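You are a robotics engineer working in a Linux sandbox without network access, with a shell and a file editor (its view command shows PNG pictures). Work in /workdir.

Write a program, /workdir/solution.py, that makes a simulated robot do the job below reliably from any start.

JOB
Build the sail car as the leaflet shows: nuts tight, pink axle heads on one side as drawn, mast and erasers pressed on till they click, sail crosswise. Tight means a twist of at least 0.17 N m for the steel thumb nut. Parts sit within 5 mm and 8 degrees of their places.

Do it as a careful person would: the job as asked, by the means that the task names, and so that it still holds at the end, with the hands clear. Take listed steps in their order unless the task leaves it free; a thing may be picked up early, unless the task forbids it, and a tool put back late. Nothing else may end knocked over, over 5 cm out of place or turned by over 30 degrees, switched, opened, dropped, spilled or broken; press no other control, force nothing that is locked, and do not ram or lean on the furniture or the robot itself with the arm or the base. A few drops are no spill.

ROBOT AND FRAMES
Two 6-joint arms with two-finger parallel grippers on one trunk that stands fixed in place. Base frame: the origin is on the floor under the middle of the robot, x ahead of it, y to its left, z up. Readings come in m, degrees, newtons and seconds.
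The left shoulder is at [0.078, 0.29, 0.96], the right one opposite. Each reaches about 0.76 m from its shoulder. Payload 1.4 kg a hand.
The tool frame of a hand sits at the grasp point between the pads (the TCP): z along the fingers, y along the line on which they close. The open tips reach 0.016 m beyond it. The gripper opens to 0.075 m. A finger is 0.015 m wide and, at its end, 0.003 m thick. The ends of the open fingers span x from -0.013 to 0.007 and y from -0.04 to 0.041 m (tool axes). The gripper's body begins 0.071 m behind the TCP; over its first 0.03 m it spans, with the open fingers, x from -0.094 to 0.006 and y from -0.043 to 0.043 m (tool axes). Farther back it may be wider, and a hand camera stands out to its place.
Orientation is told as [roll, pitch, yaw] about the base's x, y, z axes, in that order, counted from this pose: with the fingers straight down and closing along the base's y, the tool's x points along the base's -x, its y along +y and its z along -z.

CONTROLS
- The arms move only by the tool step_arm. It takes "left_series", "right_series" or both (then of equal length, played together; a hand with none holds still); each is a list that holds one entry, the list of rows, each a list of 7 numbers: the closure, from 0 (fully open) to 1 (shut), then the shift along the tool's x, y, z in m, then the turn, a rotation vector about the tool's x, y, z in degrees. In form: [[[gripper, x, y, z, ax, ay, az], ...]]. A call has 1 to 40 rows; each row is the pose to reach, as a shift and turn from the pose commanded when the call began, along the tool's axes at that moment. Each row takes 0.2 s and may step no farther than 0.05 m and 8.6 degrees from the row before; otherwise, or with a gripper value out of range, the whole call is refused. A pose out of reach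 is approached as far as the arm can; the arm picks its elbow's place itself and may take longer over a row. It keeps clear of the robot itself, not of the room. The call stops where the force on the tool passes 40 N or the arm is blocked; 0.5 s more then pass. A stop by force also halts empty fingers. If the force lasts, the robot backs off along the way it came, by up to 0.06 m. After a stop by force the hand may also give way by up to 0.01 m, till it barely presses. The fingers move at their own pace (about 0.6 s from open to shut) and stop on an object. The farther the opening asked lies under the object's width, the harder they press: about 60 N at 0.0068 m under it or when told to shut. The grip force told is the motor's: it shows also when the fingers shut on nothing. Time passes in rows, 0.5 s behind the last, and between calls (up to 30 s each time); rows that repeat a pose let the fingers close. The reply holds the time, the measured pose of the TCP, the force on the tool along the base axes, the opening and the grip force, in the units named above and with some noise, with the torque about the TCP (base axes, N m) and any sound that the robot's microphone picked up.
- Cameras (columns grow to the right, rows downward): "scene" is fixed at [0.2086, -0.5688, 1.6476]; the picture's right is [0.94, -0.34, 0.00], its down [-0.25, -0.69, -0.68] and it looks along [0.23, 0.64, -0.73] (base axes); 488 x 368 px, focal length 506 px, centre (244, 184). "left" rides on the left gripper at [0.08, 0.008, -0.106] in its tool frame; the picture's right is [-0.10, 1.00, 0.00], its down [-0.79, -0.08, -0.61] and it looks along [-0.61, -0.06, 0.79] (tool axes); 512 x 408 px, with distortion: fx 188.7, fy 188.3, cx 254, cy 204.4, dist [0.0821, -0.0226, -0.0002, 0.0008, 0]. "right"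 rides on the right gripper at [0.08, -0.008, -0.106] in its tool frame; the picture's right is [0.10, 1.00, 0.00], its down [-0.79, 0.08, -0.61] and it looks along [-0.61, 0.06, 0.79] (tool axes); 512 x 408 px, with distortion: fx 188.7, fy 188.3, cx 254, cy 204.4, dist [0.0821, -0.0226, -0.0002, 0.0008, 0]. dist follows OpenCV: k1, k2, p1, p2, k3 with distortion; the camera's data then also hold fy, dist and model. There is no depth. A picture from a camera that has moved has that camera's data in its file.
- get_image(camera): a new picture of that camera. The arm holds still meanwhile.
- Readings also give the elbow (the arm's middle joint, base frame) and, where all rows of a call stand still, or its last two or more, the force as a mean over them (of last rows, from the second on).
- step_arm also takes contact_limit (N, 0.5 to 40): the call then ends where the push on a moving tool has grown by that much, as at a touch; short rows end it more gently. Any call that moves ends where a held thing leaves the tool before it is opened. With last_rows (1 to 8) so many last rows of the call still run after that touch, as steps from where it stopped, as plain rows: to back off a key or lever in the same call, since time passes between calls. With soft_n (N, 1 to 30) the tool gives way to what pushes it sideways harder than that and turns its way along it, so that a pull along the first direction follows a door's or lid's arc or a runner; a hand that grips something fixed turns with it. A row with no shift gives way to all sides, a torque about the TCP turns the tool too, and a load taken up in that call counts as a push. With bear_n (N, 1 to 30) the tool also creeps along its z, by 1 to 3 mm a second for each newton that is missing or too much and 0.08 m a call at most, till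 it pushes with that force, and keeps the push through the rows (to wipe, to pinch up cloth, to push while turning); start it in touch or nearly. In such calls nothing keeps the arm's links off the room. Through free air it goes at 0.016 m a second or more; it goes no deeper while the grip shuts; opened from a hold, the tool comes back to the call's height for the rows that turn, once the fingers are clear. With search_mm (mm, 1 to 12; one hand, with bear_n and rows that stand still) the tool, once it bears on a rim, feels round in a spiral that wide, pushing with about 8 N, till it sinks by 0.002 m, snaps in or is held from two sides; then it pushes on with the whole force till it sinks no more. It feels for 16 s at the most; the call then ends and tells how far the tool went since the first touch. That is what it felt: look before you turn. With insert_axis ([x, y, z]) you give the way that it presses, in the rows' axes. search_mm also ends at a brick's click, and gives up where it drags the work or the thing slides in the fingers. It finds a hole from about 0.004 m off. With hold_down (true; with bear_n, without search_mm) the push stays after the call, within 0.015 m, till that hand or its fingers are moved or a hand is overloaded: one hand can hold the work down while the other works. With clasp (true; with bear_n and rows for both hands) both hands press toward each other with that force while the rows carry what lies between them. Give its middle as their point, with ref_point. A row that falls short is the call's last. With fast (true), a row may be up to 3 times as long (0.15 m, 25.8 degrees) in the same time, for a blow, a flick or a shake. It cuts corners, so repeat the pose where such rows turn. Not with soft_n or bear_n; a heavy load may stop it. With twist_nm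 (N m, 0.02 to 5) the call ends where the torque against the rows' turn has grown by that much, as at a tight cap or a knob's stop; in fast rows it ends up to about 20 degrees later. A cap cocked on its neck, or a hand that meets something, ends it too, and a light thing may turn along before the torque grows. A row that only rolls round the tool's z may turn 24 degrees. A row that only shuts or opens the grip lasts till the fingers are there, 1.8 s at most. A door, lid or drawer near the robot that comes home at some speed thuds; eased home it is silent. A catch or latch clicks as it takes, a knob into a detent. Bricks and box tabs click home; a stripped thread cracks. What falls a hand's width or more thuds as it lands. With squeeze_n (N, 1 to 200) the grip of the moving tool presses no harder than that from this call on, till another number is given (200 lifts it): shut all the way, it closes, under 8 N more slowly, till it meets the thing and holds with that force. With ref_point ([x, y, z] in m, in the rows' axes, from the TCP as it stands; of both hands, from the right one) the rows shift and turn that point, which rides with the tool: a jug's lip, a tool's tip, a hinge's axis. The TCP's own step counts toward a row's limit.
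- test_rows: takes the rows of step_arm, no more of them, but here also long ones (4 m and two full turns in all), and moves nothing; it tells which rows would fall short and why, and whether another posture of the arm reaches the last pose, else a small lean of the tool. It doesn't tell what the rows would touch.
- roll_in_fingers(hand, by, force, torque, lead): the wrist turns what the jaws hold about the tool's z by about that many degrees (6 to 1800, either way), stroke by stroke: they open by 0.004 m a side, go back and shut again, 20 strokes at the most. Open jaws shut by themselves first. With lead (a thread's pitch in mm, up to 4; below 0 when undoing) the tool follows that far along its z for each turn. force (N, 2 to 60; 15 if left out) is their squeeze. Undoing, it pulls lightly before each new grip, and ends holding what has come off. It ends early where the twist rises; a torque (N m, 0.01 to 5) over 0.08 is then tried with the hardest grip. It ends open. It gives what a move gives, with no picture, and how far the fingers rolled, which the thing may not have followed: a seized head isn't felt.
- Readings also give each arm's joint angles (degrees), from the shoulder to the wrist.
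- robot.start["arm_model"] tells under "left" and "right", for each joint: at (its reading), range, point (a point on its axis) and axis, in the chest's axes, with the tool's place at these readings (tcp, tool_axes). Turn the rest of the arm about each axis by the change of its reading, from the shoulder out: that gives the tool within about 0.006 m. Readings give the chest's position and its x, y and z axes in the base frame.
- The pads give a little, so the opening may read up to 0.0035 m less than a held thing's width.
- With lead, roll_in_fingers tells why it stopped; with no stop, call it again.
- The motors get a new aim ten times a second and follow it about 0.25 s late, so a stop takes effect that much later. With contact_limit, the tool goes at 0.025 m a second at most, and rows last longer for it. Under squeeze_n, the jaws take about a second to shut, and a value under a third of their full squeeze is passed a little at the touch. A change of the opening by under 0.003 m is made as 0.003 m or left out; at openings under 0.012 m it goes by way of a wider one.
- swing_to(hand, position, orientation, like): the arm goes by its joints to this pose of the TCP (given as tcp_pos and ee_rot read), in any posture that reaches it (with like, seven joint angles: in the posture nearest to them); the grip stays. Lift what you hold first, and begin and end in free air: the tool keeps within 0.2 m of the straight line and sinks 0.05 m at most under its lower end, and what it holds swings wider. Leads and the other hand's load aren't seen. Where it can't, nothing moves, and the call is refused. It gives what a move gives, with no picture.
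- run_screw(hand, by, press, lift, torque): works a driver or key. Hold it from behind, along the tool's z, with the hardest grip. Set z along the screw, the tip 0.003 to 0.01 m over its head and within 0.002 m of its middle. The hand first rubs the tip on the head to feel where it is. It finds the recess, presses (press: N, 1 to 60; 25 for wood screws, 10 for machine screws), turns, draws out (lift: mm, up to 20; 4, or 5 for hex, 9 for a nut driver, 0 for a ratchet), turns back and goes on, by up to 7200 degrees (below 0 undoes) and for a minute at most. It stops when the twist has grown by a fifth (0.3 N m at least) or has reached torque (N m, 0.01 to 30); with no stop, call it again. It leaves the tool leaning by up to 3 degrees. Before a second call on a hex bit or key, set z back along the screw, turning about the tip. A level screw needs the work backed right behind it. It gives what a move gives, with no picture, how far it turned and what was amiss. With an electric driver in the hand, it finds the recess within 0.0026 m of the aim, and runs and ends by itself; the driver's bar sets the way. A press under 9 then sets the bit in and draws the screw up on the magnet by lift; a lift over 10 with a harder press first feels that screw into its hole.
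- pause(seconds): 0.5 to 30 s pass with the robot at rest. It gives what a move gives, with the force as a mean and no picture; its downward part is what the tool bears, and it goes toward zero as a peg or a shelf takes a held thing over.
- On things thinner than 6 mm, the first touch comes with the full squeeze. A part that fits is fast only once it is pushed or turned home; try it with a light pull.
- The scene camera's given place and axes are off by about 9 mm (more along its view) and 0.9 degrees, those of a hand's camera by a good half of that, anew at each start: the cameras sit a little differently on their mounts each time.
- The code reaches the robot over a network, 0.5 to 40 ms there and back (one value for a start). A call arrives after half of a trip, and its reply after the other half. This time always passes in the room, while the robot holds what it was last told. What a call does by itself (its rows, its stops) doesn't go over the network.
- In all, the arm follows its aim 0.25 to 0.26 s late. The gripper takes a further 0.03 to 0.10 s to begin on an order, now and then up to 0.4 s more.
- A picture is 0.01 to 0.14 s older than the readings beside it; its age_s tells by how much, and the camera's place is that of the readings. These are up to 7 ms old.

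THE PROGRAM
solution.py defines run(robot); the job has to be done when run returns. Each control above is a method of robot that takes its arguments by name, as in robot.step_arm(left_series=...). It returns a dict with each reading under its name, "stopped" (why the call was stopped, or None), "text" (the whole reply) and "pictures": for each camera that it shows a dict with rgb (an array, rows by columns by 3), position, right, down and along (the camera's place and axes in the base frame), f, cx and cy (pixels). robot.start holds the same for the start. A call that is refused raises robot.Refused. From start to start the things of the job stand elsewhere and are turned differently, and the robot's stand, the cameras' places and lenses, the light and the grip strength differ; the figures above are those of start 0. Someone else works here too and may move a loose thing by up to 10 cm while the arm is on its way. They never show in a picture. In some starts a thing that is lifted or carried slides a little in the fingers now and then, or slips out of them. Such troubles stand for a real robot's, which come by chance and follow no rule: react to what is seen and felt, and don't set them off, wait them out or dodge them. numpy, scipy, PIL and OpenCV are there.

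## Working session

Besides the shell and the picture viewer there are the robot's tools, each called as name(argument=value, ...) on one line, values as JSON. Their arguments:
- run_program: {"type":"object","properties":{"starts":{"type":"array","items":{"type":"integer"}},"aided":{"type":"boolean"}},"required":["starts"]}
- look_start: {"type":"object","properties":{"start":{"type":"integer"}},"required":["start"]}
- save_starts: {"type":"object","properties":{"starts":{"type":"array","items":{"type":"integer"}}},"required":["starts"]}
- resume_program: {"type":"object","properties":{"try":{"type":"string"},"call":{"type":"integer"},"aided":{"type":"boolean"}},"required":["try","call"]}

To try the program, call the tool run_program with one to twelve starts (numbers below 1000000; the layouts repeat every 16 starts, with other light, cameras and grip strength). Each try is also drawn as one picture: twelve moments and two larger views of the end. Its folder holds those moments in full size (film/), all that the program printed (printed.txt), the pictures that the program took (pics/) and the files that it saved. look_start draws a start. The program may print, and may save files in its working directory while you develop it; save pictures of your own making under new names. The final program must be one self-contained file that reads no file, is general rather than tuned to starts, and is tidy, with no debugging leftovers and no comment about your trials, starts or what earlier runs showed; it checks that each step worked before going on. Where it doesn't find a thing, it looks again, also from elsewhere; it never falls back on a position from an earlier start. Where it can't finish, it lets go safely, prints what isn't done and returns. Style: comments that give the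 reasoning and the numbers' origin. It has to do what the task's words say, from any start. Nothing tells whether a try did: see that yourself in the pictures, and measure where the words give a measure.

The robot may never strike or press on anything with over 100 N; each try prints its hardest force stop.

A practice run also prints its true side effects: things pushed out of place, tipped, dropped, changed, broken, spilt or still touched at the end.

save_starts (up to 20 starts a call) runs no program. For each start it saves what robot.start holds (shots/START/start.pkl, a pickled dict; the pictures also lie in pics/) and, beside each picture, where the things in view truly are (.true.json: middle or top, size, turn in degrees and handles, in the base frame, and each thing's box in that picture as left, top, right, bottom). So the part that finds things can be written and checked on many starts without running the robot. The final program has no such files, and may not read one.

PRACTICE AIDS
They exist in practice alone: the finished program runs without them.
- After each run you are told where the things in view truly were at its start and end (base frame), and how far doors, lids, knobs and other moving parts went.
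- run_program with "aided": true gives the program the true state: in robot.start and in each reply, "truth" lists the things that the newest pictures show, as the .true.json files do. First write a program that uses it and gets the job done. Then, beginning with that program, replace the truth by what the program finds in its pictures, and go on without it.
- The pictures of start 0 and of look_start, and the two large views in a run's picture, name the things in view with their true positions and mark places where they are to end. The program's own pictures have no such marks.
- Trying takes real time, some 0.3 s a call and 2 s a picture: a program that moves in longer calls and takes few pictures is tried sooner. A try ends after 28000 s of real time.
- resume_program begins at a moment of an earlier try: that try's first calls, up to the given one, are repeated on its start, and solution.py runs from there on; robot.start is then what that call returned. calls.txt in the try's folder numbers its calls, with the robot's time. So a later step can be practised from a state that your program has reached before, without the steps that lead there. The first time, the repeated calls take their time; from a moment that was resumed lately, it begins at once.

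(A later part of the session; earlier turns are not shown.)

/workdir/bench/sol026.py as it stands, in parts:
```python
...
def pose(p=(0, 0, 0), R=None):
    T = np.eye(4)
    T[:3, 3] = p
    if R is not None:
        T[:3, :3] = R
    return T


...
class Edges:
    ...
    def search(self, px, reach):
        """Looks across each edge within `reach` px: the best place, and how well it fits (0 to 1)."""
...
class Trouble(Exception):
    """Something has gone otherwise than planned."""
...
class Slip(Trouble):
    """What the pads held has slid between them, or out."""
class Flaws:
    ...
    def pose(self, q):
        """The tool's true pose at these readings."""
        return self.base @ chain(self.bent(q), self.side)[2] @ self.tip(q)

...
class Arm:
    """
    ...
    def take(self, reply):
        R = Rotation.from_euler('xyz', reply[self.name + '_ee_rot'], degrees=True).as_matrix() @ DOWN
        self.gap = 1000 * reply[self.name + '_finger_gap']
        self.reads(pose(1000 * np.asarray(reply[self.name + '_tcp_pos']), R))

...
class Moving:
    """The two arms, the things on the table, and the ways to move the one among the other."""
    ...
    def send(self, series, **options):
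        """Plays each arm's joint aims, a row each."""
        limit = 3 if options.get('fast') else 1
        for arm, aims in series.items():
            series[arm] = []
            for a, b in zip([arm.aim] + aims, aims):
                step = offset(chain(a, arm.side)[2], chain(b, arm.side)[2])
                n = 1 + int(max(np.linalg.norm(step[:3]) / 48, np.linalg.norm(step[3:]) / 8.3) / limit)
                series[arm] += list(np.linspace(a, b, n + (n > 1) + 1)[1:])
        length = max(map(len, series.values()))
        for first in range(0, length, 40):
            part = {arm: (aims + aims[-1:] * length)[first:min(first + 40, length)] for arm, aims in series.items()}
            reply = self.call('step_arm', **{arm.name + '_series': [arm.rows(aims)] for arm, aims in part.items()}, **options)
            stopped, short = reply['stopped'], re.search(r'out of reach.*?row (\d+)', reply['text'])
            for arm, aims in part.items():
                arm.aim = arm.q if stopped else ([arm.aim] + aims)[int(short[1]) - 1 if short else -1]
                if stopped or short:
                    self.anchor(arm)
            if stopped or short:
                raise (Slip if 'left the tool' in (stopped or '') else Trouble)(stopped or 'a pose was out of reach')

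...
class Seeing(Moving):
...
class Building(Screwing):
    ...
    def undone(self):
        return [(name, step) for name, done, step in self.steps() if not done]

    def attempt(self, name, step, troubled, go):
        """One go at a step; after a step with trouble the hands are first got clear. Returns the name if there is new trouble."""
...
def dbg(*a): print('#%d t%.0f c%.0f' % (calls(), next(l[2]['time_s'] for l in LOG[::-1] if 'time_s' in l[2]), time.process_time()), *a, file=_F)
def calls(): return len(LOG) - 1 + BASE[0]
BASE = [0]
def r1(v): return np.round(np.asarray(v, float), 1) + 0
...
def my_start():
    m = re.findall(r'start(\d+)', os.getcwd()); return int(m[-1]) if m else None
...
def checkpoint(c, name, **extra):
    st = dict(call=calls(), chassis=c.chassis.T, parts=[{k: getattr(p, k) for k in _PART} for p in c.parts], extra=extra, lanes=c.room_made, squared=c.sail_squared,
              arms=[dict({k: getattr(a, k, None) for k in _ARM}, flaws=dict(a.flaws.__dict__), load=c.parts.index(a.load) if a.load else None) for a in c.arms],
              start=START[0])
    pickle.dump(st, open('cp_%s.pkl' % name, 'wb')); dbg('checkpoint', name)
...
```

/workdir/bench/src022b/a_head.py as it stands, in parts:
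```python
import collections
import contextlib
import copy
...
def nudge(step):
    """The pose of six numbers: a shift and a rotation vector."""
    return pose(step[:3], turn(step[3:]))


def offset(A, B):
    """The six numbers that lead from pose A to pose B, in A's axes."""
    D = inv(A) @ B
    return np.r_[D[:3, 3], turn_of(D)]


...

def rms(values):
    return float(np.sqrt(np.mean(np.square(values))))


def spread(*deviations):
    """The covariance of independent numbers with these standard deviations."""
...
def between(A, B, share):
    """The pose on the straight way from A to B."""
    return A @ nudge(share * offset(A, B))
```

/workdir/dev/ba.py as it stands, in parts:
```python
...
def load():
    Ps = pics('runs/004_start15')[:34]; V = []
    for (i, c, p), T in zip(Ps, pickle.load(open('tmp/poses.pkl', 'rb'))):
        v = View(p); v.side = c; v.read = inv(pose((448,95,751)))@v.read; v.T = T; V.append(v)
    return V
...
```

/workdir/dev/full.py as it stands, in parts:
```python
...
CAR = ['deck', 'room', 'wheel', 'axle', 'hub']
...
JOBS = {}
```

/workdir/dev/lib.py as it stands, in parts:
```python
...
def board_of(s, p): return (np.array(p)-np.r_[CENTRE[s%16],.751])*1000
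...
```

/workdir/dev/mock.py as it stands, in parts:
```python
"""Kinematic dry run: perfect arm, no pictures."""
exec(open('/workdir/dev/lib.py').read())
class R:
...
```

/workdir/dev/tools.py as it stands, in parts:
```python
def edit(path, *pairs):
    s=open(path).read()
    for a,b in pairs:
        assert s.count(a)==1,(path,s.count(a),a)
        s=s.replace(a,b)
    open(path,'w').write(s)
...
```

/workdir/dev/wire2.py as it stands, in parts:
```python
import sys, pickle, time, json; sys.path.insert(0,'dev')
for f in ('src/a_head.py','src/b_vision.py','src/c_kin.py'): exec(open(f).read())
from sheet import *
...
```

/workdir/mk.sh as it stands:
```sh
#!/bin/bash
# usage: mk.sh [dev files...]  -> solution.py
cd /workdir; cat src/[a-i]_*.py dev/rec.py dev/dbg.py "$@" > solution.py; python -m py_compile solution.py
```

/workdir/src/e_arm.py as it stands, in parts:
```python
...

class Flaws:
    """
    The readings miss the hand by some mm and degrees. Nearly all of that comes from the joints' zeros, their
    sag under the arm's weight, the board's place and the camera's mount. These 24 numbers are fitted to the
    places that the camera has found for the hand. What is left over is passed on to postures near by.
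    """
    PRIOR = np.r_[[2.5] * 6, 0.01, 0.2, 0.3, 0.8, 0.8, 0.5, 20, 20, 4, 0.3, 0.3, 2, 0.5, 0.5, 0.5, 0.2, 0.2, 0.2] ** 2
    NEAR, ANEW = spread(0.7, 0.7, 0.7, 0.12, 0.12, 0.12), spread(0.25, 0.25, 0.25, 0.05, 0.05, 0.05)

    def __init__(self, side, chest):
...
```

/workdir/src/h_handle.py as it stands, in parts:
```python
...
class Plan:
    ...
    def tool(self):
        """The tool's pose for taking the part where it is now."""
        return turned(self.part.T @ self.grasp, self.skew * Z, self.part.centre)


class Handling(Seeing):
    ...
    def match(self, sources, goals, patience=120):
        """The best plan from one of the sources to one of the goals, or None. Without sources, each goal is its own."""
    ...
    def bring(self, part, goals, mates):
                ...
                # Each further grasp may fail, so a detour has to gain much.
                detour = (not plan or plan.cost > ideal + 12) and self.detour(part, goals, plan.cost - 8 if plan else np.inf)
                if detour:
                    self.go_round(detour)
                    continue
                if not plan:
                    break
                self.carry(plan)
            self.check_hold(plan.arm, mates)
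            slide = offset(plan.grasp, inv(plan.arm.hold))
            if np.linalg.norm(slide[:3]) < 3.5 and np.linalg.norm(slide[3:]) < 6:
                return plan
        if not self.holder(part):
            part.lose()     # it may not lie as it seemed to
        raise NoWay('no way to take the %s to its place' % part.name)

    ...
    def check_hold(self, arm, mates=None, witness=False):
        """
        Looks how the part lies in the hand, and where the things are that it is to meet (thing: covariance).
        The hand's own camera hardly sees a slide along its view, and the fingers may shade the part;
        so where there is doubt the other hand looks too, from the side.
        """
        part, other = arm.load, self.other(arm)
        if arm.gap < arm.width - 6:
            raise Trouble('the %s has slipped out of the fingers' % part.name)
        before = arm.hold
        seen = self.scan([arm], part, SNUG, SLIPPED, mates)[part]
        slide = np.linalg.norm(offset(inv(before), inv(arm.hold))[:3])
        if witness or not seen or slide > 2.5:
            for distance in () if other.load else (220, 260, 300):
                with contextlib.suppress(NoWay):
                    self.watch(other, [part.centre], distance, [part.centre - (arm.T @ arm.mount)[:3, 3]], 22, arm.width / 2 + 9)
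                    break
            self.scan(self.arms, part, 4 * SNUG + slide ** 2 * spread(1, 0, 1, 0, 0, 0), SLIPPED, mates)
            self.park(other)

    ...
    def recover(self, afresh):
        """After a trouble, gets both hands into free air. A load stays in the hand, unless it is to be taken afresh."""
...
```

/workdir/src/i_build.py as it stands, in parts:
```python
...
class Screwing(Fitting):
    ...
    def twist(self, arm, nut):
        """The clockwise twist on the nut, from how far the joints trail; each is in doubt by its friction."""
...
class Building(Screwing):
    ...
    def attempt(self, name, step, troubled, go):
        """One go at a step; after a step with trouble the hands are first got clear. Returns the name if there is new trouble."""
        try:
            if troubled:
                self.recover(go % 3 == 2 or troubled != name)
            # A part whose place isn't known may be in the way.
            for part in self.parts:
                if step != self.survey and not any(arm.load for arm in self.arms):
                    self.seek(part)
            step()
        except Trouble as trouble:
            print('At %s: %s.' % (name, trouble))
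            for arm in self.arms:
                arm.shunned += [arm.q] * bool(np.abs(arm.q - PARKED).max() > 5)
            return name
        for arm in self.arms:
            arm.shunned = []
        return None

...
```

```bash
cd /workdir; cat > /tmp/s3.py <<'EOF'
import pickle,glob,re,numpy as np,sys
exec(open('/workdir/dev/lib.py').read())
tot=0
for f in sorted(glob.glob('/workdir/runs/02[0-9]_start*/log.pkl')+glob.glob('/workdir/runs/01[5-9]_start*/log.pkl')):
    try: d=open(f.replace('log.pkl','dbg.txt')).read().splitlines()
    except: continue
    takes=sum('TAKE' in l for l in d); tot+=takes
    if not any('left the tool' in l and 'sweep' not in l for l in d): continue
    log=pickle.load(open(f,'rb')); s=int(f.split('/')[-2].split('start')[1]); what=None
    for l in d:
        m=re.match(r'#(\d+) .*TAKE (.*?) (left|right)',l)
        if m: what,side=m[2],m[3]
        m=re.match(r'#(\d+) .*grip (left|right) 0 ',l)
        if m: g=int(m[1])
        m=re.match(r'#(\d+) .*!!! Slip.*left the tool.*one (\S+)',l)
        if m and 'sweep' not in l and 'tighten' not in l:
            i=int(m[1])
            try:
                o=log[i][2]; p=board_of(s,o[side+'_tcp_pos']); p0=board_of(s,log[g][2][side+'_tcp_pos'])
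                print(f.split('/')[-2],i,what,side,'rise',(p-p0).round(),'dt %.1f'%(o['time_s']-log[g][2]['time_s']),'gap',o[side+'_finger_gap'],m[2][5:50])
            except Exception as e: print(f,i,e)
print(tot,'takes')
EOF
timeout 500 python /tmp/s3.py
```

```text
021_start49 468 hub eraser right rise [-2. -2.  0.] dt 17.4 gap 0.0135 grip<g<take<g<carry
021_start59 28 deck right rise [ 71.  59. 119.] dt 4.9 gap 0.0109 follow<travel<carry<bring<approach
021_start63 375 hub eraser right rise [ 109. -103.  -13.] dt 23.3 gap 0.0137 grip<g<take<g<carry
022_start66 435 hub eraser right rise [ 111. -107.  -18.] dt 29.0 gap 0.0137 grip<g<take<g<carry
022_start75 419 hub eraser right rise [ 113. -111.  -12.] dt 22.2 gap 0.0129 grip<g<take<g<carry
026_start101 139 nut right rise [ 78. -32.  54.] dt 5.0 gap 0.0007 follow<travel<carry<bring<hook_in
026_start101 243 wheel left rise [  48. -130.   17.] dt 4.5 gap 0.0 follow<travel<carry<bring<fit_wheel
026_start106 24 deck right rise [ 0. -1. 21.] dt 3.3 gap 0.0062 follow<glide<carry<bring<approach
026_start107 49 nut right rise [ 94. -20.  57.] dt 4.6 gap 0.0 follow<travel<carry<bring<hook_in
026_start107 66 nut left rise [-0.  0. 18.] dt 3.1 gap 0.0006 follow<glide<carry<bring<hook_in
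1032 takes
```

```bash
cd /workdir; grep -c "rms(" src/*.py | tr '\n' ' '; cat > /tmp/e2.py <<'EOF'
import sys; sys.path.insert(0,'dev')
from tools import edit
edit('src/a_head.py', ("""import collections
""", '''"""
Builds the sail car from its kit with two soft arms.

The program keeps a model of the kit board, the parts and both arms. Fitting the model's edges to the hand
cameras' pictures tells where the parts lie and where the hands truly are. For each of the leaflet's steps it
chooses an arm and a grasp that are clear both where the part lies and where it goes, puts the part in by feel,
and checks the result: by a picture, by the click, or by the twist. A step that fails is tried again.
"""
import collections
'''), ('''def rms(values):
    return float(np.sqrt(np.mean(np.square(values))))


''', ''), ("""    return A @ nudge(share * offset(A, B))
""", """    return A @ nudge(share * offset(A, B))

"""))
edit('src/h_handle.py', ("""            self.check_hold(plan.arm, mates)
""", """            self.check_hold(plan.arm, mates, witness=part is self.sail)
"""), ("""        The hand's own camera hardly sees a slide along its view, and the fingers may shade the part;
        so where there is doubt the other hand looks too, from the side.
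""", """        The hand's own camera hardly sees a slide along its view, sees the sail edge on, and the fingers may
        shade the part; so where there is doubt the other hand looks too, from the side.
"""))
edit('src/e_arm.py', ('''class Flaws:
''', '''# A picture that shows too little can also leave a fit without numbers; the step is then tried anew as well.
MISHAPS = Trouble, ValueError, LookupError, cv2.error


class Flaws:
'''))
edit('src/i_build.py', ("""        except Trouble as trouble:
            print('At %s""", """        except MISHAPS as trouble:
            print('At %s"""), ("""            except Trouble as trouble:
                print('While""", """            except MISHAPS as trouble:
                print('While"""))
EOF
python /tmp/e2.py; grep -n "rms" dev/*.py | head -3
cat > mkfinal.sh <<'EOF'
#!/bin/bash
# The final program: src without the two logging hooks.
cd /workdir; cat src/[a-i]_*.py | python -c "
import sys,re
s=sys.stdin.read()
s=re.sub(r'\n\n    def note2?\(self, \*arguments\):\n        pass','',s)
s=re.sub(r'\n *self\.note2?\(.*','',s)
assert 'note' not in s
open('solution.py','w').write(s)"
python -m py_compile solution.py; wc solution.py
EOF
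chmod +x mkfinal.sh; ./mkfinal.sh; python -m pyflakes solution.py 2>&1 | head; awk 'length>130' solution.py | wc -l; awk 'length>120' solution.py | wc -l; grep -n "fitted" src/b_vision.py
```

```text
src/a_head.py:1 src/b_vision.py:0 src/c_kin.py:0 src/d_kit.py:0 src/e_arm.py:0 src/f_move.py:0 src/g_see.py:0 src/h_handle.py:0 src/i_build.py:0 dev/armfit2.py:28:        print(side,name,'rms',np.sqrt((r**2).mean(0)))
dev/bench.py:3:    """The state of a checkpoint with the arms as at call n, and the view taken by that call."""
dev/bench.py:6:    for a in c.arms: a.take(last)
  2678  19002 144529 solution.py
python3.13: No module named pyflakes
8
59
3:# Seeing: things are built of convex solids, and their edges are fitted to a picture's edges.
143:        self._edges, self.fitted = None, False
```

```bash
cd /workdir; cp solution.py bench/final027.py
```

```text
(no output)
```

run_program(starts=[111,112,113,114,115,116,117,118,119,120,124,125])

```text
start 111: the program ran to its end; ended at 913 s after 522 calls; force stops 0; side effects: none; picture: runs/027_start111/film.png
truly, at the start (base frame, m): yellow axle pencil middle [0.328, 0.335, 0.768], turned -13.0 degrees; blue car wheel middle [0.448, 0.285, 0.776], turned 0.0 degrees; blue car wheel middle [0.423, -0.095, 0.776], turned 0.0 degrees; yellow axle pencil middle [0.568, 0.335, 0.768], turned -13.0 degrees; blue car wheel middle [0.448, 0.365, 0.776], turned 0.0 degrees; blue car wheel middle [0.423, -0.175, 0.776], turned 0.0 degrees; green car deck middle [0.333, -0.16, 0.763], turned 0.0 degrees; striped card sail middle [0.568, -0.18, 0.788], turned -90.0 degrees; white hub eraser middle [0.498, -0.095, 0.759], turned 90.0 degrees; white hub eraser middle [0.498, -0.175, 0.759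], turned 90.0 degrees; steel thumb nut middle [0.316, 0.146, 0.758], turned -75.0 degrees; steel thumb nut middle [0.317, 0.081, 0.758], turned -175.0 degrees; purple mast pencil middle [0.568, -0.075, 0.832], turned -90.0 degrees; orange mast eraser middle [0.563, 0.154, 0.759], turned 73.0 degrees; car chassis middle [0.465, 0.095, 0.784], turned -90.0 degrees; sail car kit board middle [0.448, 0.095, 0.759], turned -90.0 degrees
truly, at the end (base frame, m): blue car wheel middle [0.505, 0.141, 0.777], turned -180.0 degrees; blue car wheel middle [0.506, 0.047, 0.777], turned 179.0 degrees; blue car wheel middle [0.39, 0.142, 0.776], turned -1.0 degrees; blue car wheel middle [0.39, 0.048, 0.776], turned -1.0 degrees; green car deck middle [0.448, 0.095, 0.787], turned 89.0 degrees; striped card sail middle [0.552, 0.093, 0.866], turned -91.0 degrees; white hub eraser middle [0.506, 0.015, 0.777], turned 0.0 degrees; white hub eraser middle [0.389, 0.015, 0.777], turned 179.0 degrees; steel thumb nut middle [0.476, 0.095, 0.798], turned -168.0 degrees; steel thumb nut middle [0.42, 0.095, 0.798], turned 173.0 degrees; purple mast pencil middle [0.551, 0.094, 0.849], turned -39.0 degrees; orange mast eraser middle [0.551, 0.094, 0.923], turned 127.0 degrees; car chassis middle [0.465, 0.095, 0.784], turned -91.0 degrees; sail car kit board middle [0.448, 0.095, 0.759], turned -90.0 degrees
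At the rear axle: the axle has not stayed in its place.
The sail car is built.

start 112: the program ran to its end; ended at 1028 s after 577 calls; force stops 0; side effects: none; picture: runs/027_start112/film.png
truly, at the start (base frame, m): yellow axle pencil middle [0.378, 0.335, 0.768], turned -13.0 degrees; blue car wheel middle [0.498, 0.285, 0.776], turned 0.0 degrees; blue car wheel middle [0.473, -0.095, 0.776], turned 0.0 degrees; yellow axle pencil middle [0.618, 0.335, 0.768], turned -13.0 degrees; blue car wheel middle [0.498, 0.365, 0.776], turned 0.0 degrees; blue car wheel middle [0.473, -0.175, 0.776], turned 0.0 degrees; green car deck middle [0.383, -0.16, 0.763], turned 0.0 degrees; striped card sail middle [0.618, -0.18, 0.788], turned -90.0 degrees; white hub eraser middle [0.548, -0.095, 0.759], turned 90.0 degrees; white hub eraser middle [0.548, -0.175, 0.759], turned 90.0 degrees; steel thumb nut middle [0.357, 0.118, 0.758], turned -87.0 degrees; steel thumb nut middle [0.339, 0.057, 0.752], turned 176.0 degrees; purple mast pencil middle [0.618, -0.075, 0.832], turned -90.0 degrees; orange mast eraser middle [0.483, 0.02, 0.759], turned 169.0 degrees; car chassis middle [0.515, 0.095, 0.784], turned -90.0 degrees; sail car kit board middle [0.498, 0.095, 0.759], turned -90.0 degrees
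truly, at the end (base frame, m): yellow axle pencil middle [0.439, 0.091, 0.777], turned 0.0 degrees; blue car wheel middle [0.556, 0.142, 0.776], turned 0.0 degrees; blue car wheel middle [0.555, 0.048, 0.776], turned 0.0 degrees; yellow axle pencil middle [0.556, 0.088, 0.777], turned 0.0 degrees; blue car wheel middle [0.44, 0.142, 0.776], turned 0.0 degrees; blue car wheel middle [0.439, 0.048, 0.776], turned 0.0 degrees; green car deck middle [0.498, 0.096, 0.787], turned 90.0 degrees; striped card sail middle [0.601, 0.095, 0.866], turned -90.0 degrees; white hub eraser middle [0.555, 0.016, 0.777], turned 0.0 degrees; white hub eraser middle [0.439, 0.018, 0.777], turned 180.0 degrees; steel thumb nut middle [0.47, 0.095, 0.798], turned -175.0 degrees; steel thumb nut middle [0.526, 0.095, 0.798], turned -136.0 degrees; purple mast pencil middle [0.601, 0.096, 0.849], turned -121.0 degrees; orange mast eraser middle [0.601, 0.096, 0.923], turned 120.0 degrees; car chassis middle [0.515, 0.095, 0.784], turned -90.0 degrees; sail car kit board middle [0.498, 0.095, 0.759], turned -90.0 degrees
The sail car is built.

start 113: the program ran to its end; ended at 1162 s after 613 calls; force stops 0; side effects: none; picture: runs/027_start113/film.png
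truly, at the start (base frame, m): yellow axle pencil middle [0.378, 0.285, 0.768], turned -12.0 degrees; blue car wheel middle [0.498, 0.235, 0.776], turned 0.0 degrees; blue car wheel middle [0.473, -0.145, 0.776], turned 0.0 degrees; yellow axle pencil middle [0.618, 0.285, 0.768], turned -12.0 degrees; blue car wheel middle [0.498, 0.315, 0.776], turned 0.0 degrees; blue car wheel middle [0.473, -0.225, 0.776], turned 0.0 degrees; green car deck middle [0.383, -0.21, 0.763], turned 0.0 degrees; striped card sail middle [0.618, -0.23, 0.788], turned -90.0 degrees; white hub eraser middle [0.548, -0.145, 0.759], turned 90.0 degrees; white hub eraser middle [0.548, -0.225, 0.759], turned 90.0 degrees; steel thumb nut middle [0.373, 0.15, 0.758], turned 90.0 degrees; steel thumb nut middle [0.375, 0.105, 0.758], turned -62.0 degrees; purple mast pencil middle [0.618, -0.125, 0.832], turned -90.0 degrees; orange mast eraser middle [0.538, 0.12, 0.759], turned -24.0 degrees
truly, at the end (base frame, m): blue car wheel middle [0.558, 0.092, 0.776], turned -1.0 degrees; blue car wheel middle [0.556, -0.003, 0.776], turned -1.0 degrees; blue car wheel middle [0.44, 0.092, 0.776], turned -180.0 degrees; blue car wheel middle [0.44, -0.003, 0.776], turned -180.0 degrees; green car deck middle [0.499, 0.046, 0.787], turned -90.0 degrees; striped card sail middle [0.602, 0.045, 0.866], turned -91.0 degrees; white hub eraser middle [0.556, -0.034, 0.777], turned -1.0 degrees; white hub eraser middle [0.44, -0.033, 0.777], turned 0.0 degrees; steel thumb nut middle [0.526, 0.045, 0.798], turned 65.0 degrees; steel thumb nut middle [0.47, 0.045, 0.798], turned 15.0 degrees; purple mast pencil middle [0.601, 0.045, 0.849], turned -141.0 degrees; orange mast eraser middle [0.601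, 0.045, 0.923], turned -150.0 degrees; car chassis middle [0.516, 0.045, 0.784], turned -90.0 degrees; sail car kit board middle [0.498, 0.045, 0.759], turned -90.0 degrees
At the right rear wheel: stopped in row 4 (right hand): the held thing left the tool; the commanded pose is now the measured one.
At the right rear wheel: the wheel is no longer where it was.
The sail car is built.

start 114: the program ran to its end; ended at 956 s after 544 calls; force stops 0; side effects: none; picture: runs/027_start114/film.png
truly, at the start (base frame, m): yellow axle pencil middle [0.378, 0.335, 0.768], turned -13.0 degrees; blue car wheel middle [0.498, 0.285, 0.776], turned 0.0 degrees; blue car wheel middle [0.473, -0.095, 0.776], turned 0.0 degrees; yellow axle pencil middle [0.618, 0.335, 0.768], turned -13.0 degrees; blue car wheel middle [0.498, 0.365, 0.776], turned 0.0 degrees; blue car wheel middle [0.473, -0.175, 0.776], turned 0.0 degrees; green car deck middle [0.383, -0.16, 0.763], turned 0.0 degrees; striped card sail middle [0.618, -0.18, 0.788], turned -90.0 degrees; white hub eraser middle [0.548, -0.095, 0.759], turned 90.0 degrees; white hub eraser middle [0.548, -0.175, 0.759], turned 90.0 degrees; steel thumb nut middle [0.36, 0.063, 0.758], turned 178.0 degrees; steel thumb nut middle [0.338, 0.017, 0.75], turned -29.0 degrees; purple mast pencil middle [0.618, -0.075, 0.832], turned -90.0 degrees; orange mast eraser middle [0.551, 0.016, 0.759], turned 65.0 degrees; car chassis middle [0.515, 0.095, 0.784], turned -90.0 degrees; sail car kit board middle [0.498, 0.095, 0.759], turned -90.0 degrees
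truly, at the end (base frame, m): blue car wheel middle [0.557, 0.141, 0.776], turned -1.0 degrees; blue car wheel middle [0.556, 0.047, 0.776], turned -1.0 degrees; blue car wheel middle [0.44, 0.142, 0.776], turned 179.0 degrees; blue car wheel middle [0.439, 0.048, 0.776], turned -1.0 degrees; green car deck middle [0.498, 0.095, 0.787], turned 90.0 degrees; striped card sail middle [0.602, 0.094, 0.866], turned -91.0 degrees; white hub eraser middle [0.556, 0.015, 0.777], turned 0.0 degrees; white hub eraser middle [0.439, 0.016, 0.777], turned 179.0 degrees; steel thumb nut middle [0.47, 0.096, 0.798], turned 109.0 degrees; steel thumb nut middle [0.526, 0.095, 0.798], turned -179.0 degrees; purple mast pencil middle [0.601, 0.095, 0.849], turned -130.0 degrees; orange mast eraser middle [0.601, 0.095, 0.923], turned 120.0 degrees; car chassis middle [0.516, 0.095, 0.784], turned -90.0 degrees; sail car kit board middle [0.498, 0.095, 0.759], turned -90.0 degrees
The sail car is built.

start 115: the program ran to its end; ended at 1100 s after 633 calls; force stops 0; side effects: none; picture: runs/027_start115/film.png
truly, at the start (base frame, m): yellow axle pencil middle [0.378, 0.335, 0.768], turned -13.0 degrees; blue car wheel middle [0.498, 0.285, 0.776], turned 0.0 degrees; blue car wheel middle [0.473, -0.095, 0.776], turned 0.0 degrees; yellow axle pencil middle [0.618, 0.335, 0.768], turned -13.0 degrees; blue car wheel middle [0.498, 0.365, 0.776], turned 0.0 degrees; blue car wheel middle [0.473, -0.175, 0.776], turned 0.0 degrees; green car deck middle [0.383, -0.16, 0.763], turned 0.0 degrees; striped card sail middle [0.618, -0.18, 0.788], turned -90.0 degrees; white hub eraser middle [0.548, -0.095, 0.759], turned 90.0 degrees; white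 hub eraser middle [0.548, -0.175, 0.759], turned 90.0 degrees; steel thumb nut middle [0.369, 0.095, 0.758], turned -169.0 degrees; steel thumb nut middle [0.377, 0.154, 0.758], turned 43.0 degrees; purple mast pencil middle [0.618, -0.075, 0.832], turned -90.0 degrees; orange mast eraser middle [0.548, -0.017, 0.759], turned -29.0 degrees; car chassis middle [0.515, 0.095, 0.784], turned -90.0 degrees; sail car kit board middle [0.498, 0.095, 0.759], turned -90.0 degrees
truly, at the end (base frame, m): blue car wheel middle [0.556, 0.142, 0.776], turned 1.0 degrees; blue car wheel middle [0.557, 0.048, 0.776], turned 1.0 degrees; blue car wheel middle [0.439, 0.141, 0.776], turned 1.0 degrees; blue car wheel middle [0.442, 0.047, 0.776], turned 1.0 degrees; green car deck middle [0.498, 0.096, 0.787], turned 90.0 degrees; striped card sail middle [0.602, 0.095, 0.866], turned -91.0 degrees; white hub eraser middle [0.558, 0.016, 0.777], turned -180.0 degrees; white hub eraser middle [0.442, 0.015, 0.777], turned 1.0 degrees; steel thumb nut middle [0.47, 0.095, 0.798], turned -132.0 degrees; steel thumb nut middle [0.526, 0.095, 0.798], turned -6.0 degrees; purple mast pencil middle [0.601, 0.096, 0.849], turned -130.0 degrees; orange mast eraser middle [0.601, 0.096, 0.923], turned 109.0 degrees; car chassis middle [0.516, 0.095, 0.784], turned -90.0 degrees; sail car kit board middle [0.498, 0.095, 0.759], turned -90.0 degrees
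At the front nut: stopped in row 5 (left hand): the held thing left the tool; the commanded pose is now the measured one.
At making room: something holds the right hand up.
The sail car is built.

start 116: the program ran to its end; ended at 1048 s after 590 calls; force stops 0; side effects: none; picture: runs/027_start116/film.png
truly, at the start (base frame, m): yellow axle pencil middle [0.378, 0.235, 0.768], turned -12.0 degrees; blue car wheel middle [0.498, 0.185, 0.776], turned 0.0 degrees; blue car wheel middle [0.473, -0.195, 0.776], turned 0.0 degrees; yellow axle pencil middle [0.618, 0.235, 0.768], turned -12.0 degrees; blue car wheel middle [0.498, 0.265, 0.776], turned 0.0 degrees; blue car wheel middle [0.473, -0.275, 0.776], turned 0.0 degrees; green car deck middle [0.383, -0.26, 0.763], turned 0.0 degrees; striped card sail middle [0.618, -0.28, 0.788], turned -90.0 degrees; white hub eraser middle [0.548, -0.195, 0.759], turned 90.0 degrees; white hub eraser middle [0.548, -0.275, 0.759], turned 90.0 degrees; steel thumb nut middle [0.378, 0.034, 0.758], turned 76.0 degrees; steel thumb nut middle [0.373, -0.12, 0.758], turned 90.0 degrees; purple mast pencil middle [0.618, -0.175, 0.832], turned -90.0 degrees; orange mast eraser middle [0.419, -0.083, 0.759], turned 159.0 degrees
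truly, at the end (base frame, m): blue car wheel middle [0.557, 0.041, 0.776], turned 0.0 degrees; blue car wheel middle [0.556, -0.052, 0.776], turned -1.0 degrees; yellow axle pencil middle [0.556, -0.013, 0.777], turned 61.0 degrees; blue car wheel middle [0.44, 0.042, 0.776], turned 0.0 degrees; blue car wheel middle [0.441, -0.052, 0.776], turned 0.0 degrees; green car deck middle [0.498, -0.005, 0.787], turned -90.0 degrees; striped card sail middle [0.602, -0.006, 0.866], turned 89.0 degrees; white hub eraser middle [0.556, -0.085, 0.777], turned 0.0 degrees; white hub eraser middle [0.441, -0.081, 0.777], turned -180.0 degrees; steel thumb nut middle [0.47, -0.005, 0.798], turned 46.0 degrees; steel thumb nut middle [0.526, -0.005, 0.798], turned 87.0 degrees; purple mast pencil middle [0.601, -0.006, 0.849], turned -54.0 degrees; orange mast eraser middle [0.601, -0.006, 0.923], turned -101.0 degrees; car chassis middle [0.516, -0.005, 0.784], turned -90.0 degrees; sail car kit board middle [0.498, -0.005, 0.759], turned -90.0 degrees
The sail car is built.

start 117: the program ran to its end; ended at 1054 s after 559 calls; force stops 0; side effects: none; picture: runs/027_start117/film.png
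truly, at the start (base frame, m): yellow axle pencil middle [0.328, 0.285, 0.768], turned -13.0 degrees; blue car wheel middle [0.448, 0.235, 0.776], turned 0.0 degrees; blue car wheel middle [0.423, -0.145, 0.776], turned 0.0 degrees; yellow axle pencil middle [0.568, 0.285, 0.768], turned -13.0 degrees; blue car wheel middle [0.448, 0.315, 0.776], turned 0.0 degrees; blue car wheel middle [0.423, -0.225, 0.776], turned 0.0 degrees; green car deck middle [0.333, -0.21, 0.763], turned 0.0 degrees; striped card sail middle [0.568, -0.23, 0.788], turned -90.0 degrees; white hub eraser middle [0.498, -0.145, 0.759], turned 90.0 degrees; white hub eraser middle [0.498, -0.225, 0.759], turned 90.0 degrees; steel thumb nut middle [0.289, 0.142, 0.751], turned -139.0 degrees; steel thumb nut middle [0.303, -0.071, 0.758], turned -99.0 degrees; purple mast pencil middle [0.568, -0.125, 0.832], turned -90.0 degrees; orange mast eraser middle [0.361, -0.028, 0.759], turned 3.0 degrees; car chassis middle [0.465, 0.045, 0.784], turned -90.0 degrees; sail car kit board middle [0.448, 0.045, 0.759], turned -90.0 degrees
truly, at the end (base frame, m): blue car wheel middle [0.508, 0.091, 0.777], turned 179.0 degrees; blue car wheel middle [0.506, -0.002, 0.777], turned -1.0 degrees; blue car wheel middle [0.39, 0.091, 0.776], turned 0.0 degrees; blue car wheel middle [0.39, -0.002, 0.776], turned 0.0 degrees; green car deck middle [0.449, 0.046, 0.787], turned -90.0 degrees; striped card sail middle [0.552, 0.044, 0.866], turned -92.0 degrees; white hub eraser middle [0.505, -0.035, 0.777], turned -1.0 degrees; white hub eraser middle [0.39, -0.032, 0.777], turned 0.0 degrees; steel thumb nut middle [0.476, 0.045, 0.798], turned 46.0 degrees; steel thumb nut middle [0.42, 0.045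, 0.798], turned 15.0 degrees; purple mast pencil middle [0.551, 0.044, 0.849], turned -100.0 degrees; orange mast eraser middle [0.551, 0.044, 0.923], turned 170.0 degrees; car chassis middle [0.466, 0.045, 0.784], turned -90.0 degrees; sail car kit board middle [0.448, 0.045, 0.759], turned -90.0 degrees
At the left front wheel: stopped in row 5 (left hand): the held thing left the tool; the commanded pose is now the measured one.
The sail car is built.

start 118: the program ran to its end; ended at 905 s after 510 calls; force stops 0; side effects: none; picture: runs/027_start118/film.png
truly, at the start (base frame, m): yellow axle pencil middle [0.328, 0.335, 0.768], turned -13.0 degrees; blue car wheel middle [0.448, 0.285, 0.776], turned 0.0 degrees; blue car wheel middle [0.423, -0.095, 0.776], turned 0.0 degrees; yellow axle pencil middle [0.568, 0.335, 0.768], turned -13.0 degrees; blue car wheel middle [0.448, 0.365, 0.776], turned 0.0 degrees; blue car wheel middle [0.423, -0.175, 0.776], turned 0.0 degrees; green car deck middle [0.333, -0.16, 0.763], turned 0.0 degrees; striped card sail middle [0.568, -0.18, 0.788], turned -90.0 degrees; white hub eraser middle [0.498, -0.095, 0.759], turned 90.0 degrees; white hub eraser middle [0.498, -0.175, 0.759], turned 90.0 degrees; steel thumb nut middle [0.317, 0.128, 0.758], turned 128.0 degrees; steel thumb nut middle [0.289, 0.064, 0.749], turned 180.0 degrees; purple mast pencil middle [0.568, -0.075, 0.832], turned -90.0 degrees; orange mast eraser middle [0.523, 0.215, 0.759], turned 20.0 degrees; car chassis middle [0.465, 0.095, 0.784], turned -90.0 degrees; sail car kit board middle [0.448, 0.095, 0.759], turned -90.0 degrees
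truly, at the end (base frame, m): yellow axle pencil middle [0.39, 0.089, 0.777], turned -1.0 degrees; blue car wheel middle [0.507, 0.141, 0.776], turned 5.0 degrees; blue car wheel middle [0.505, 0.047, 0.776], turned 9.0 degrees; yellow axle pencil middle [0.506, 0.088, 0.777], turned -1.0 degrees; blue car wheel middle [0.39, 0.142, 0.776], turned -1.0 degrees; blue car wheel middle [0.389, 0.047, 0.776], turned -1.0 degrees; green car deck middle [0.448, 0.095, 0.787], turned 89.0 degrees; striped card sail middle [0.552, 0.093, 0.866], turned -91.0 degrees; white hub eraser middle [0.505, 0.015, 0.777], turned -1.0 degrees; white hub eraser middle [0.389, 0.016, 0.777], turned 0.0 degrees; steel thumb nut middle [0.42, 0.095, 0.798], turned 102.0 degrees; steel thumb nut middle [0.476, 0.095, 0.798], turned 84.0 degrees; purple mast pencil middle [0.551, 0.094, 0.849], turned -40.0 degrees; orange mast eraser middle [0.551, 0.094, 0.923], turned -162.0 degrees; car chassis middle [0.466, 0.095, 0.784], turned -91.0 degrees; sail car kit board middle [0.448, 0.095, 0.759], turned -90.0 degrees
At making room: the mast eraser is no longer where it was.
The sail car is built.

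start 119: the program ran to its end; ended at 987 s after 554 calls; force stops 0; side effects: none; picture: runs/027_start119/film.png
truly, at the start (base frame, m): yellow axle pencil middle [0.378, 0.285, 0.768], turned -12.0 degrees; blue car wheel middle [0.498, 0.235, 0.776], turned 0.0 degrees; blue car wheel middle [0.473, -0.145, 0.776], turned 0.0 degrees; yellow axle pencil middle [0.618, 0.285, 0.768], turned -12.0 degrees; blue car wheel middle [0.498, 0.315, 0.776], turned 0.0 degrees; blue car wheel middle [0.473, -0.225, 0.776], turned 0.0 degrees; green car deck middle [0.383, -0.21, 0.763], turned 0.0 degrees; striped card sail middle [0.618, -0.23, 0.788], turned -90.0 degrees; white hub eraser middle [0.548, -0.145, 0.759], turned 90.0 degrees; white hub eraser middle [0.548, -0.225, 0.759], turned 90.0 degrees; steel thumb nut middle [0.369, 0.068, 0.758], turned -1.0 degrees; steel thumb nut middle [0.374, 0.01, 0.758], turned -46.0 degrees; purple mast pencil middle [0.618, -0.125, 0.832], turned -90.0 degrees; orange mast eraser middle [0.45, -0.041, 0.759], turned 162.0 degrees; car chassis middle [0.515, 0.045, 0.784], turned -90.0 degrees; sail car kit board middle [0.498, 0.045, 0.759], turned -90.0 degrees
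truly, at the end (base frame, m): blue car wheel middle [0.556, 0.092, 0.776], turned 0.0 degrees; blue car wheel middle [0.556, -0.003, 0.776], turned 0.0 degrees; yellow axle pencil middle [0.556, 0.038, 0.777], turned -180.0 degrees; blue car wheel middle [0.44, 0.091, 0.776], turned -180.0 degrees; blue car wheel middle [0.441, -0.003, 0.776], turned 0.0 degrees; green car deck middle [0.499, 0.046, 0.787], turned -89.0 degrees; striped card sail middle [0.602, 0.046, 0.866], turned -91.0 degrees; white hub eraser middle [0.556, -0.034, 0.777], turned 0.0 degrees; white hub eraser middle [0.441, -0.035, 0.777], turned -180.0 degrees; steel thumb nut middle [0.526, 0.045, 0.798], turned -22.0 degrees; steel thumb nut middle [0.47, 0.045, 0.798], turned 44.0 degrees; purple mast pencil middle [0.601, 0.046, 0.849], turned -140.0 degrees; orange mast eraser middle [0.601, 0.046, 0.923], turned 120.0 degrees; car chassis middle [0.516, 0.045, 0.784], turned -89.0 degrees; sail car kit board middle [0.498, 0.045, 0.759], turned -90.0 degrees
The sail car is built.

start 120: the program ran to its end; ended at 929 s after 521 calls; force stops 0; side effects: none; picture: runs/027_start120/film.png
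truly, at the start (base frame, m): yellow axle pencil middle [0.328, 0.235, 0.768], turned -12.0 degrees; blue car wheel middle [0.448, 0.185, 0.776], turned 0.0 degrees; blue car wheel middle [0.423, -0.195, 0.776], turned 0.0 degrees; yellow axle pencil middle [0.568, 0.235, 0.768], turned -12.0 degrees; blue car wheel middle [0.448, 0.265, 0.776], turned 0.0 degrees; blue car wheel middle [0.423, -0.275, 0.776], turned 0.0 degrees; green car deck middle [0.333, -0.26, 0.763], turned 0.0 degrees; striped card sail middle [0.568, -0.28, 0.788], turned -90.0 degrees; white hub eraser middle [0.498, -0.195, 0.759], turned 90.0 degrees; white hub eraser middle [0.498, -0.275, 0.759], turned 90.0 degrees; steel thumb nut middle [0.303, 0.077, 0.758], turned 132.0 degrees; steel thumb nut middle [0.323, -0.12, 0.758], turned 90.0 degrees; purple mast pencil middle [0.568, -0.175, 0.832], turned -90.0 degrees; orange mast eraser middle [0.546, 0.074, 0.759], turned 158.0 degrees; car chassis middle [0.466, -0.005, 0.784], turned -90.0 degrees; sail car kit board middle [0.448, -0.005, 0.759], turned -90.0 degrees
truly, at the end (base frame, m): yellow axle pencil middle [0.39, -0.011, 0.777], turned -1.0 degrees; blue car wheel middle [0.507, 0.041, 0.776], turned 0.0 degrees; blue car wheel middle [0.505, -0.052, 0.776], turned -1.0 degrees; yellow axle pencil middle [0.506, -0.013, 0.777], turned -1.0 degrees; blue car wheel middle [0.39, 0.042, 0.776], turned -19.0 degrees; blue car wheel middle [0.389, -0.051, 0.776], turned 179.0 degrees; green car deck middle [0.447, -0.005, 0.787], turned -91.0 degrees; striped card sail middle [0.552, -0.007, 0.866], turned -92.0 degrees; white hub eraser middle [0.504, -0.085, 0.777], turned -1.0 degrees; white hub eraser middle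 [0.389, -0.084, 0.777], turned 179.0 degrees; steel thumb nut middle [0.42, -0.004, 0.798], turned 73.0 degrees; steel thumb nut middle [0.476, -0.005, 0.798], turned 90.0 degrees; purple mast pencil middle [0.551, -0.006, 0.849], turned -72.0 degrees; orange mast eraser middle [0.551, -0.006, 0.923], turned 160.0 degrees; car chassis middle [0.466, -0.005, 0.784], turned -91.0 degrees; sail car kit board middle [0.448, -0.005, 0.759], turned -90.0 degrees
The sail car is built.

start 124: the program ran to its end; ended at 978 s after 543 calls; force stops 0; side effects: none; picture: runs/027_start124/film.png
truly, at the start (base frame, m): yellow axle pencil middle [0.378, 0.335, 0.768], turned -12.0 degrees; blue car wheel middle [0.498, 0.285, 0.776], turned 0.0 degrees; blue car wheel middle [0.473, -0.095, 0.776], turned 0.0 degrees; yellow axle pencil middle [0.618, 0.335, 0.768], turned -12.0 degrees; blue car wheel middle [0.498, 0.365, 0.776], turned 0.0 degrees; blue car wheel middle [0.473, -0.175, 0.776], turned 0.0 degrees; green car deck middle [0.383, -0.16, 0.763], turned 0.0 degrees; striped card sail middle [0.618, -0.18, 0.788], turned -90.0 degrees; white hub eraser middle [0.548, -0.095, 0.759], turned 90.0 degrees; white hub eraser middle [0.548, -0.175, 0.759], turned 90.0 degrees; steel thumb nut middle [0.377, 0.123, 0.758], turned -107.0 degrees; steel thumb nut middle [0.357, 0.022, 0.758], turned -77.0 degrees; purple mast pencil middle [0.618, -0.075, 0.832], turned -90.0 degrees; orange mast eraser middle [0.582, -0.053, 0.759], turned 90.0 degrees; car chassis middle [0.515, 0.095, 0.784], turned -90.0 degrees; sail car kit board middle [0.498, 0.095, 0.759], turned -90.0 degrees
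truly, at the end (base frame, m): blue car wheel middle [0.556, 0.142, 0.776], turned 30.0 degrees; blue car wheel middle [0.556, 0.047, 0.776], turned 0.0 degrees; yellow axle pencil middle [0.556, 0.088, 0.777], turned 169.0 degrees; blue car wheel middle [0.44, 0.142, 0.776], turned 0.0 degrees; blue car wheel middle [0.44, 0.047, 0.776], turned 0.0 degrees; green car deck middle [0.498, 0.096, 0.787], turned 91.0 degrees; striped card sail middle [0.602, 0.095, 0.866], turned -91.0 degrees; white hub eraser middle [0.557, 0.015, 0.777], turned 0.0 degrees; white hub eraser middle [0.439, 0.017, 0.777], turned 0.0 degrees; steel thumb nut middle [0.47, 0.096, 0.798], turned -147.0 degrees; steel thumb nut middle [0.526, 0.095, 0.798], turned -74.0 degrees; purple mast pencil middle [0.601, 0.095, 0.849], turned -131.0 degrees; orange mast eraser middle [0.601, 0.095, 0.923], turned 120.0 degrees; car chassis middle [0.516, 0.095, 0.784], turned -90.0 degrees; sail car kit board middle [0.498, 0.095, 0.759], turned -90.0 degrees
The sail car is built.

start 125: the program ran to its end; ended at 1074 s after 590 calls; force stops 0; side effects: none; picture: runs/027_start125/film.png
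truly, at the start (base frame, m): yellow axle pencil middle [0.328, 0.335, 0.768], turned -13.0 degrees; blue car wheel middle [0.448, 0.285, 0.776], turned 0.0 degrees; blue car wheel middle [0.423, -0.095, 0.776], turned 0.0 degrees; yellow axle pencil middle [0.568, 0.335, 0.768], turned -13.0 degrees; blue car wheel middle [0.448, 0.365, 0.776], turned 0.0 degrees; blue car wheel middle [0.423, -0.175, 0.776], turned 0.0 degrees; green car deck middle [0.333, -0.16, 0.763], turned 0.0 degrees; striped card sail middle [0.568, -0.18, 0.788], turned -90.0 degrees; white hub eraser middle [0.498, -0.095, 0.759], turned 90.0 degrees; white hub eraser middle [0.498, -0.175, 0.759], turned 90.0 degrees; steel thumb nut middle [0.301, 0.022, 0.758], turned -169.0 degrees; steel thumb nut middle [0.267, 0.119, 0.747], turned -119.0 degrees; purple mast pencil middle [0.568, -0.075, 0.832], turned -90.0 degrees; orange mast eraser middle [0.611, 0.068, 0.754], turned 14.0 degrees; car chassis middle [0.465, 0.095, 0.784], turned -90.0 degrees; sail car kit board middle [0.448, 0.095, 0.759], turned -90.0 degrees
truly, at the end (base frame, m): blue car wheel middle [0.505, 0.141, 0.777], turned 0.0 degrees; blue car wheel middle [0.506, 0.047, 0.776], turned 0.0 degrees; blue car wheel middle [0.389, 0.142, 0.776], turned 0.0 degrees; blue car wheel middle [0.389, 0.048, 0.776], turned 0.0 degrees; green car deck middle [0.447, 0.094, 0.787], turned 90.0 degrees; striped card sail middle [0.552, 0.094, 0.866], turned -91.0 degrees; white hub eraser middle [0.507, 0.014, 0.777], turned 1.0 degrees; white hub eraser middle [0.389, 0.017, 0.777], turned 180.0 degrees; steel thumb nut middle [0.42, 0.095, 0.798], turned -175.0 degrees; steel thumb nut middle [0.476, 0.095,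 0.798], turned 13.0 degrees; purple mast pencil middle [0.551, 0.094, 0.849], turned -40.0 degrees; orange mast eraser middle [0.551, 0.094, 0.923], turned 75.0 degrees; car chassis middle [0.465, 0.095, 0.784], turned -90.0 degrees; sail car kit board middle [0.448, 0.095, 0.759], turned -90.0 degrees
At making room: the mast eraser is not between the pads.
The sail car is built.
```

```bash
cd /workdir
cat > /tmp/p6.py <<'EOF'
exec(open('/workdir/dev/lib.py').read())
run,a,b,side=sys.argv[1],int(sys.argv[2]),int(sys.argv[3]),sys.argv[4]
log=pickle.load(open(f'/workdir/runs/{run}/log.pkl','rb')); s=int(run.split('start')[1])
for i in range(a,b+1):
    n,k,o=log[i]
    if n=='step_arm':
        r=k.get(side+'_series'); r=np.array(r[0]) if r else None
        print(i,'t%.1f'%o['time_s'],len(r) if r is not None else '-', 'cl %.2f'%r[-1][0] if r is not None else '', k.get('squeeze_n',''), 'tcp',board_of(s,o[side+'_tcp_pos']).round(1),'gap',o[side+'_finger_gap'],'G',o[side+'_grasp_force'],(o['stopped'] or '')[:20])
        if o['stopped']: print((np.array(r)[:int(o['stopped'].split()[3])+1,1:4]*1000).round().tolist())
EOF
python /tmp/p6.py 026_start101 240 243 left; python /tmp/p6.py 026_start101 136 139 right; python /tmp/p6.py 026_start106 22 24 right;  python /tmp/p6.py 026_start107 46 49 right; python /tmp/p6.py 026_start107 64 66 left; grep -B4 -A1 "left the tool" runs/027_start11[357]/calls.txt | cut -c1-200 | head -30
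```

```text
240 t477.1 1 cl 1.00 20.0 tcp [  1.1 190.   57.2] gap 0.0138 G 17.2 
241 t478.9 6 cl 1.00  tcp [  2.3 189.5  77.7] gap 0.0138 G 16.7 
242 t480.9 7 cl 1.00  tcp [49.6 59.5 74.2] gap 0.0 G 13.6 stopped in row 5 (le
[[-8.0, -15.0, 2.0], [-23.0, -45.0, 5.0], [-38.0, -85.0, 7.0], [-47.0, -117.0, 7.0], [-50.0, -134.0, 6.0], [-50.0, -134.0, 6.0]]
136 t278.0 1 cl 1.00 20.0 tcp [-170.6  111.8   21.8] gap 0.0239 G 16.7 
137 t279.8 6 cl 1.00  tcp [-171.8  110.1   39.2] gap 0.0239 G 16.2 
138 t282.3 20 cl 1.00  tcp [-91.9  79.1  76.3] gap 0.0083 G 0.1 stopped in row 7 (ri
[[6.0, 0.0, -3.0], [19.0, 1.0, -8.0], [34.0, 2.0, -14.0], [49.0, 3.0, -21.0], [63.0, 4.0, -28.0], [77.0, 6.0, -35.0], [90.0, 8.0, -42.0], [103.0, 10.0, -49.0]]
22 t43.7 1 cl 1.00 25.0 tcp [-114.6 -258.6   26. ] gap 0.055 G 22.1 
23 t46.3 6 cl 1.00  tcp [-114.5 -258.6   46.6] gap 0.0198 G 0.0 stopped in row 6 (ri
[[-2.0, -0.0, -4.0], [-5.0, -1.0, -11.0], [-8.0, -1.0, -18.0], [-9.0, -2.0, -21.0], [-9.0, -2.0, -21.0], [-9.0, -2.0, -21.0]]
46 t82.2 1 cl 1.00 20.0 tcp [-140.6   19.    18.3] gap 0.024 G 16.2 
47 t84.1 6 cl 1.00  tcp [-140.4   18.9   36.4] gap 0.024 G 15.8 
48 t86.0 7 cl 1.00  tcp [-46.8  -0.2  75.6] gap 0.0 G 0.0 stopped in row 5 (ri
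[[-10.0, 1.0, -12.0], [-30.0, -12.0, -20.0], [-51.0, -46.0, -18.0], [-66.0, -74.0, -16.0], [-73.0, -88.0, -16.0], [-73.0, -88.0, -16.0]]
64 t110.6 1 cl 1.00 20.0 tcp [-113.2   26.9   24.4] gap 0.024 G 15.8 
65 t113.0 6 cl 1.00  tcp [-113.9   26.7   42.4] gap 0.0083 G 0.2 stopped in row 6 (le
[[-2.0, 0.0, -3.0], [-5.0, 0.0, -11.0], [-8.0, 0.0, -18.0], [-10.0, 0.0, -21.0], [-10.0, 0.0, -21.0], [-10.0, 0.0, -21.0]]
```

```bash
cd /workdir; cat > dev/drops.py <<'EOF'

# Practice only: lets parts fall out of the fingers early in their first carry, to try the recovery.
DROP = {}      # start: (words, chance)
_R = np.random.default_rng(my_start() or 0)
_carry0, _send0, _rows0 = Handling.carry, Moving.send, Arm.rows
def _carry(self, plan):
    words, chance = DROP.get(my_start(), ([], 0))
    if any(w == plan.part.name for w in words) and not getattr(plan.part, 'dropped', False) and not (BASE[0] and not REDROP):
        plan.part.dropped = True
        if _R.random() < chance: plan.arm.doom = (0, int(_R.integers(3, 6))) if _R.random() < 0.12 else (1, int(_R.integers(1, 6)))
    try: _carry0(self, plan)
    finally: plan.arm.doom = None
REDROP = False
def _send(self, series, **options):
    arm = next(iter(series))
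    if not arm.load or not getattr(arm, 'doom', None): return _send0(self, series, **options)
    calls_left, row = arm.doom
    if calls_left:
        arm.doom = calls_left - 1, row
        return _send0(self, series, **options)
    arm.doom, arm.open_from = None, min(row, len(series[arm]) - 1)
    try: _send0(self, {arm: (series[arm] + series[arm][-1:] * 3)[:row + 3]})
    except Slip: pass
    arm.open_from = None
    _send0(self, {arm: [arm.aim] * 6})
    dbg('DROPPED', arm.load.name, 'row', row, 'gap %.1f' % arm.gap)
    raise Slip('dropped on purpose')
def _rows(self, aims):
    rows = _rows0(self, aims)
    if getattr(self, 'open_from', None) is not None:
        for r in rows[self.open_from:]: r[0] = float(max(0, 1 - (self.width + 14) / 75))
    return rows
Handling.carry, Moving.send, Arm.rows = _carry, _send, _rows
# A step that keeps failing is left out, so that the later ones are still tried.
def _build(self):
    goes, troubled, steps, skipped = collections.Counter(), None, self.steps, set()
    self.steps = lambda: [(name, done or name in skipped, step) for name, done, step in steps()]
    needs = {'deck': ['nut', 'axle', 'hub'], 'wheel': ['axle', 'hub'], 'axle': ['hub'], 'the mast$': ['sail', 'mast eraser'], 'the sail$': ['crosswise']}
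    while self.undone():
        name, step = self.undone()[0]
        goes[name] += 1
        missing = [p for p in self.parts if not p.known]
        if goes[name] > 4 or (goes[name] > 2 and missing and LASTBAD[0] and 'nowhere' in LASTBAD[0]):
            dbg('SKIPPED', name); print('SKIPPED', name); skipped.add(name)
            skipped.update(n for k, v in needs.items() if re.search(k, name) for n, _, _ in steps() if any(w in n for w in v))
            for p in missing: p.known, p.merit, p.T = True, 1, pose((0, 0, -500))
            continue
        troubled = self.attempt(name, step, troubled, goes[name] - 1)
    with contextlib.suppress(Trouble): self.recover(True)
    print('END, skipped:', sorted(skipped))
LASTBAD = [None]
_ti0 = Trouble.__init__
def _ti2(self, *a): _ti0(self, *a); LASTBAD[0] = str(a[0])
Trouble.__init__ = _ti2
Building.build = _build
_seek0 = Seeing.seek
def _seek(self, part):
    fresh = not (part.known and part.merit >= 0.8)
    if fresh and getattr(part, 'dropped', False): checkpoint(self, 'seek%d' % calls())
    _seek0(self, part)
    if fresh: dbg('FOUND', part.name, r1(part.centre), np.round(part.axis, 2))
Seeing.seek = _seek
EOF
cat > dev/job1.py <<'EOF'
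ALL = ['deck', 'nut', 'wheel', 'axle', 'hub eraser', 'mast', 'sail', 'mast eraser']
for s in range(200, 216): DROP[s], JOBS[s] = (ALL, 1), CAR if s % 2 else ['deck', 'room', 'mast', 'sail']
EOF
./mk.sh dev/full.py dev/drops.py dev/job1.py; cat dev/rec.py
```

```text
import time, pickle, os, sys
np.set_printoptions(precision=2, suppress=True, linewidth=170)
LOG = []
class Rec:
    def __init__(s, robot): s.r = robot; s.start = robot.start; s.Refused = robot.Refused; LOG.append(('start', {}, robot.start))
    def __getattr__(s, n):
        f = getattr(s.r, n)
        def g(**k):
            o = f(**k); LOG.append((n, k, o)); return o
        return g
def dump(): pickle.dump(LOG, open('log.pkl', 'wb'))
```

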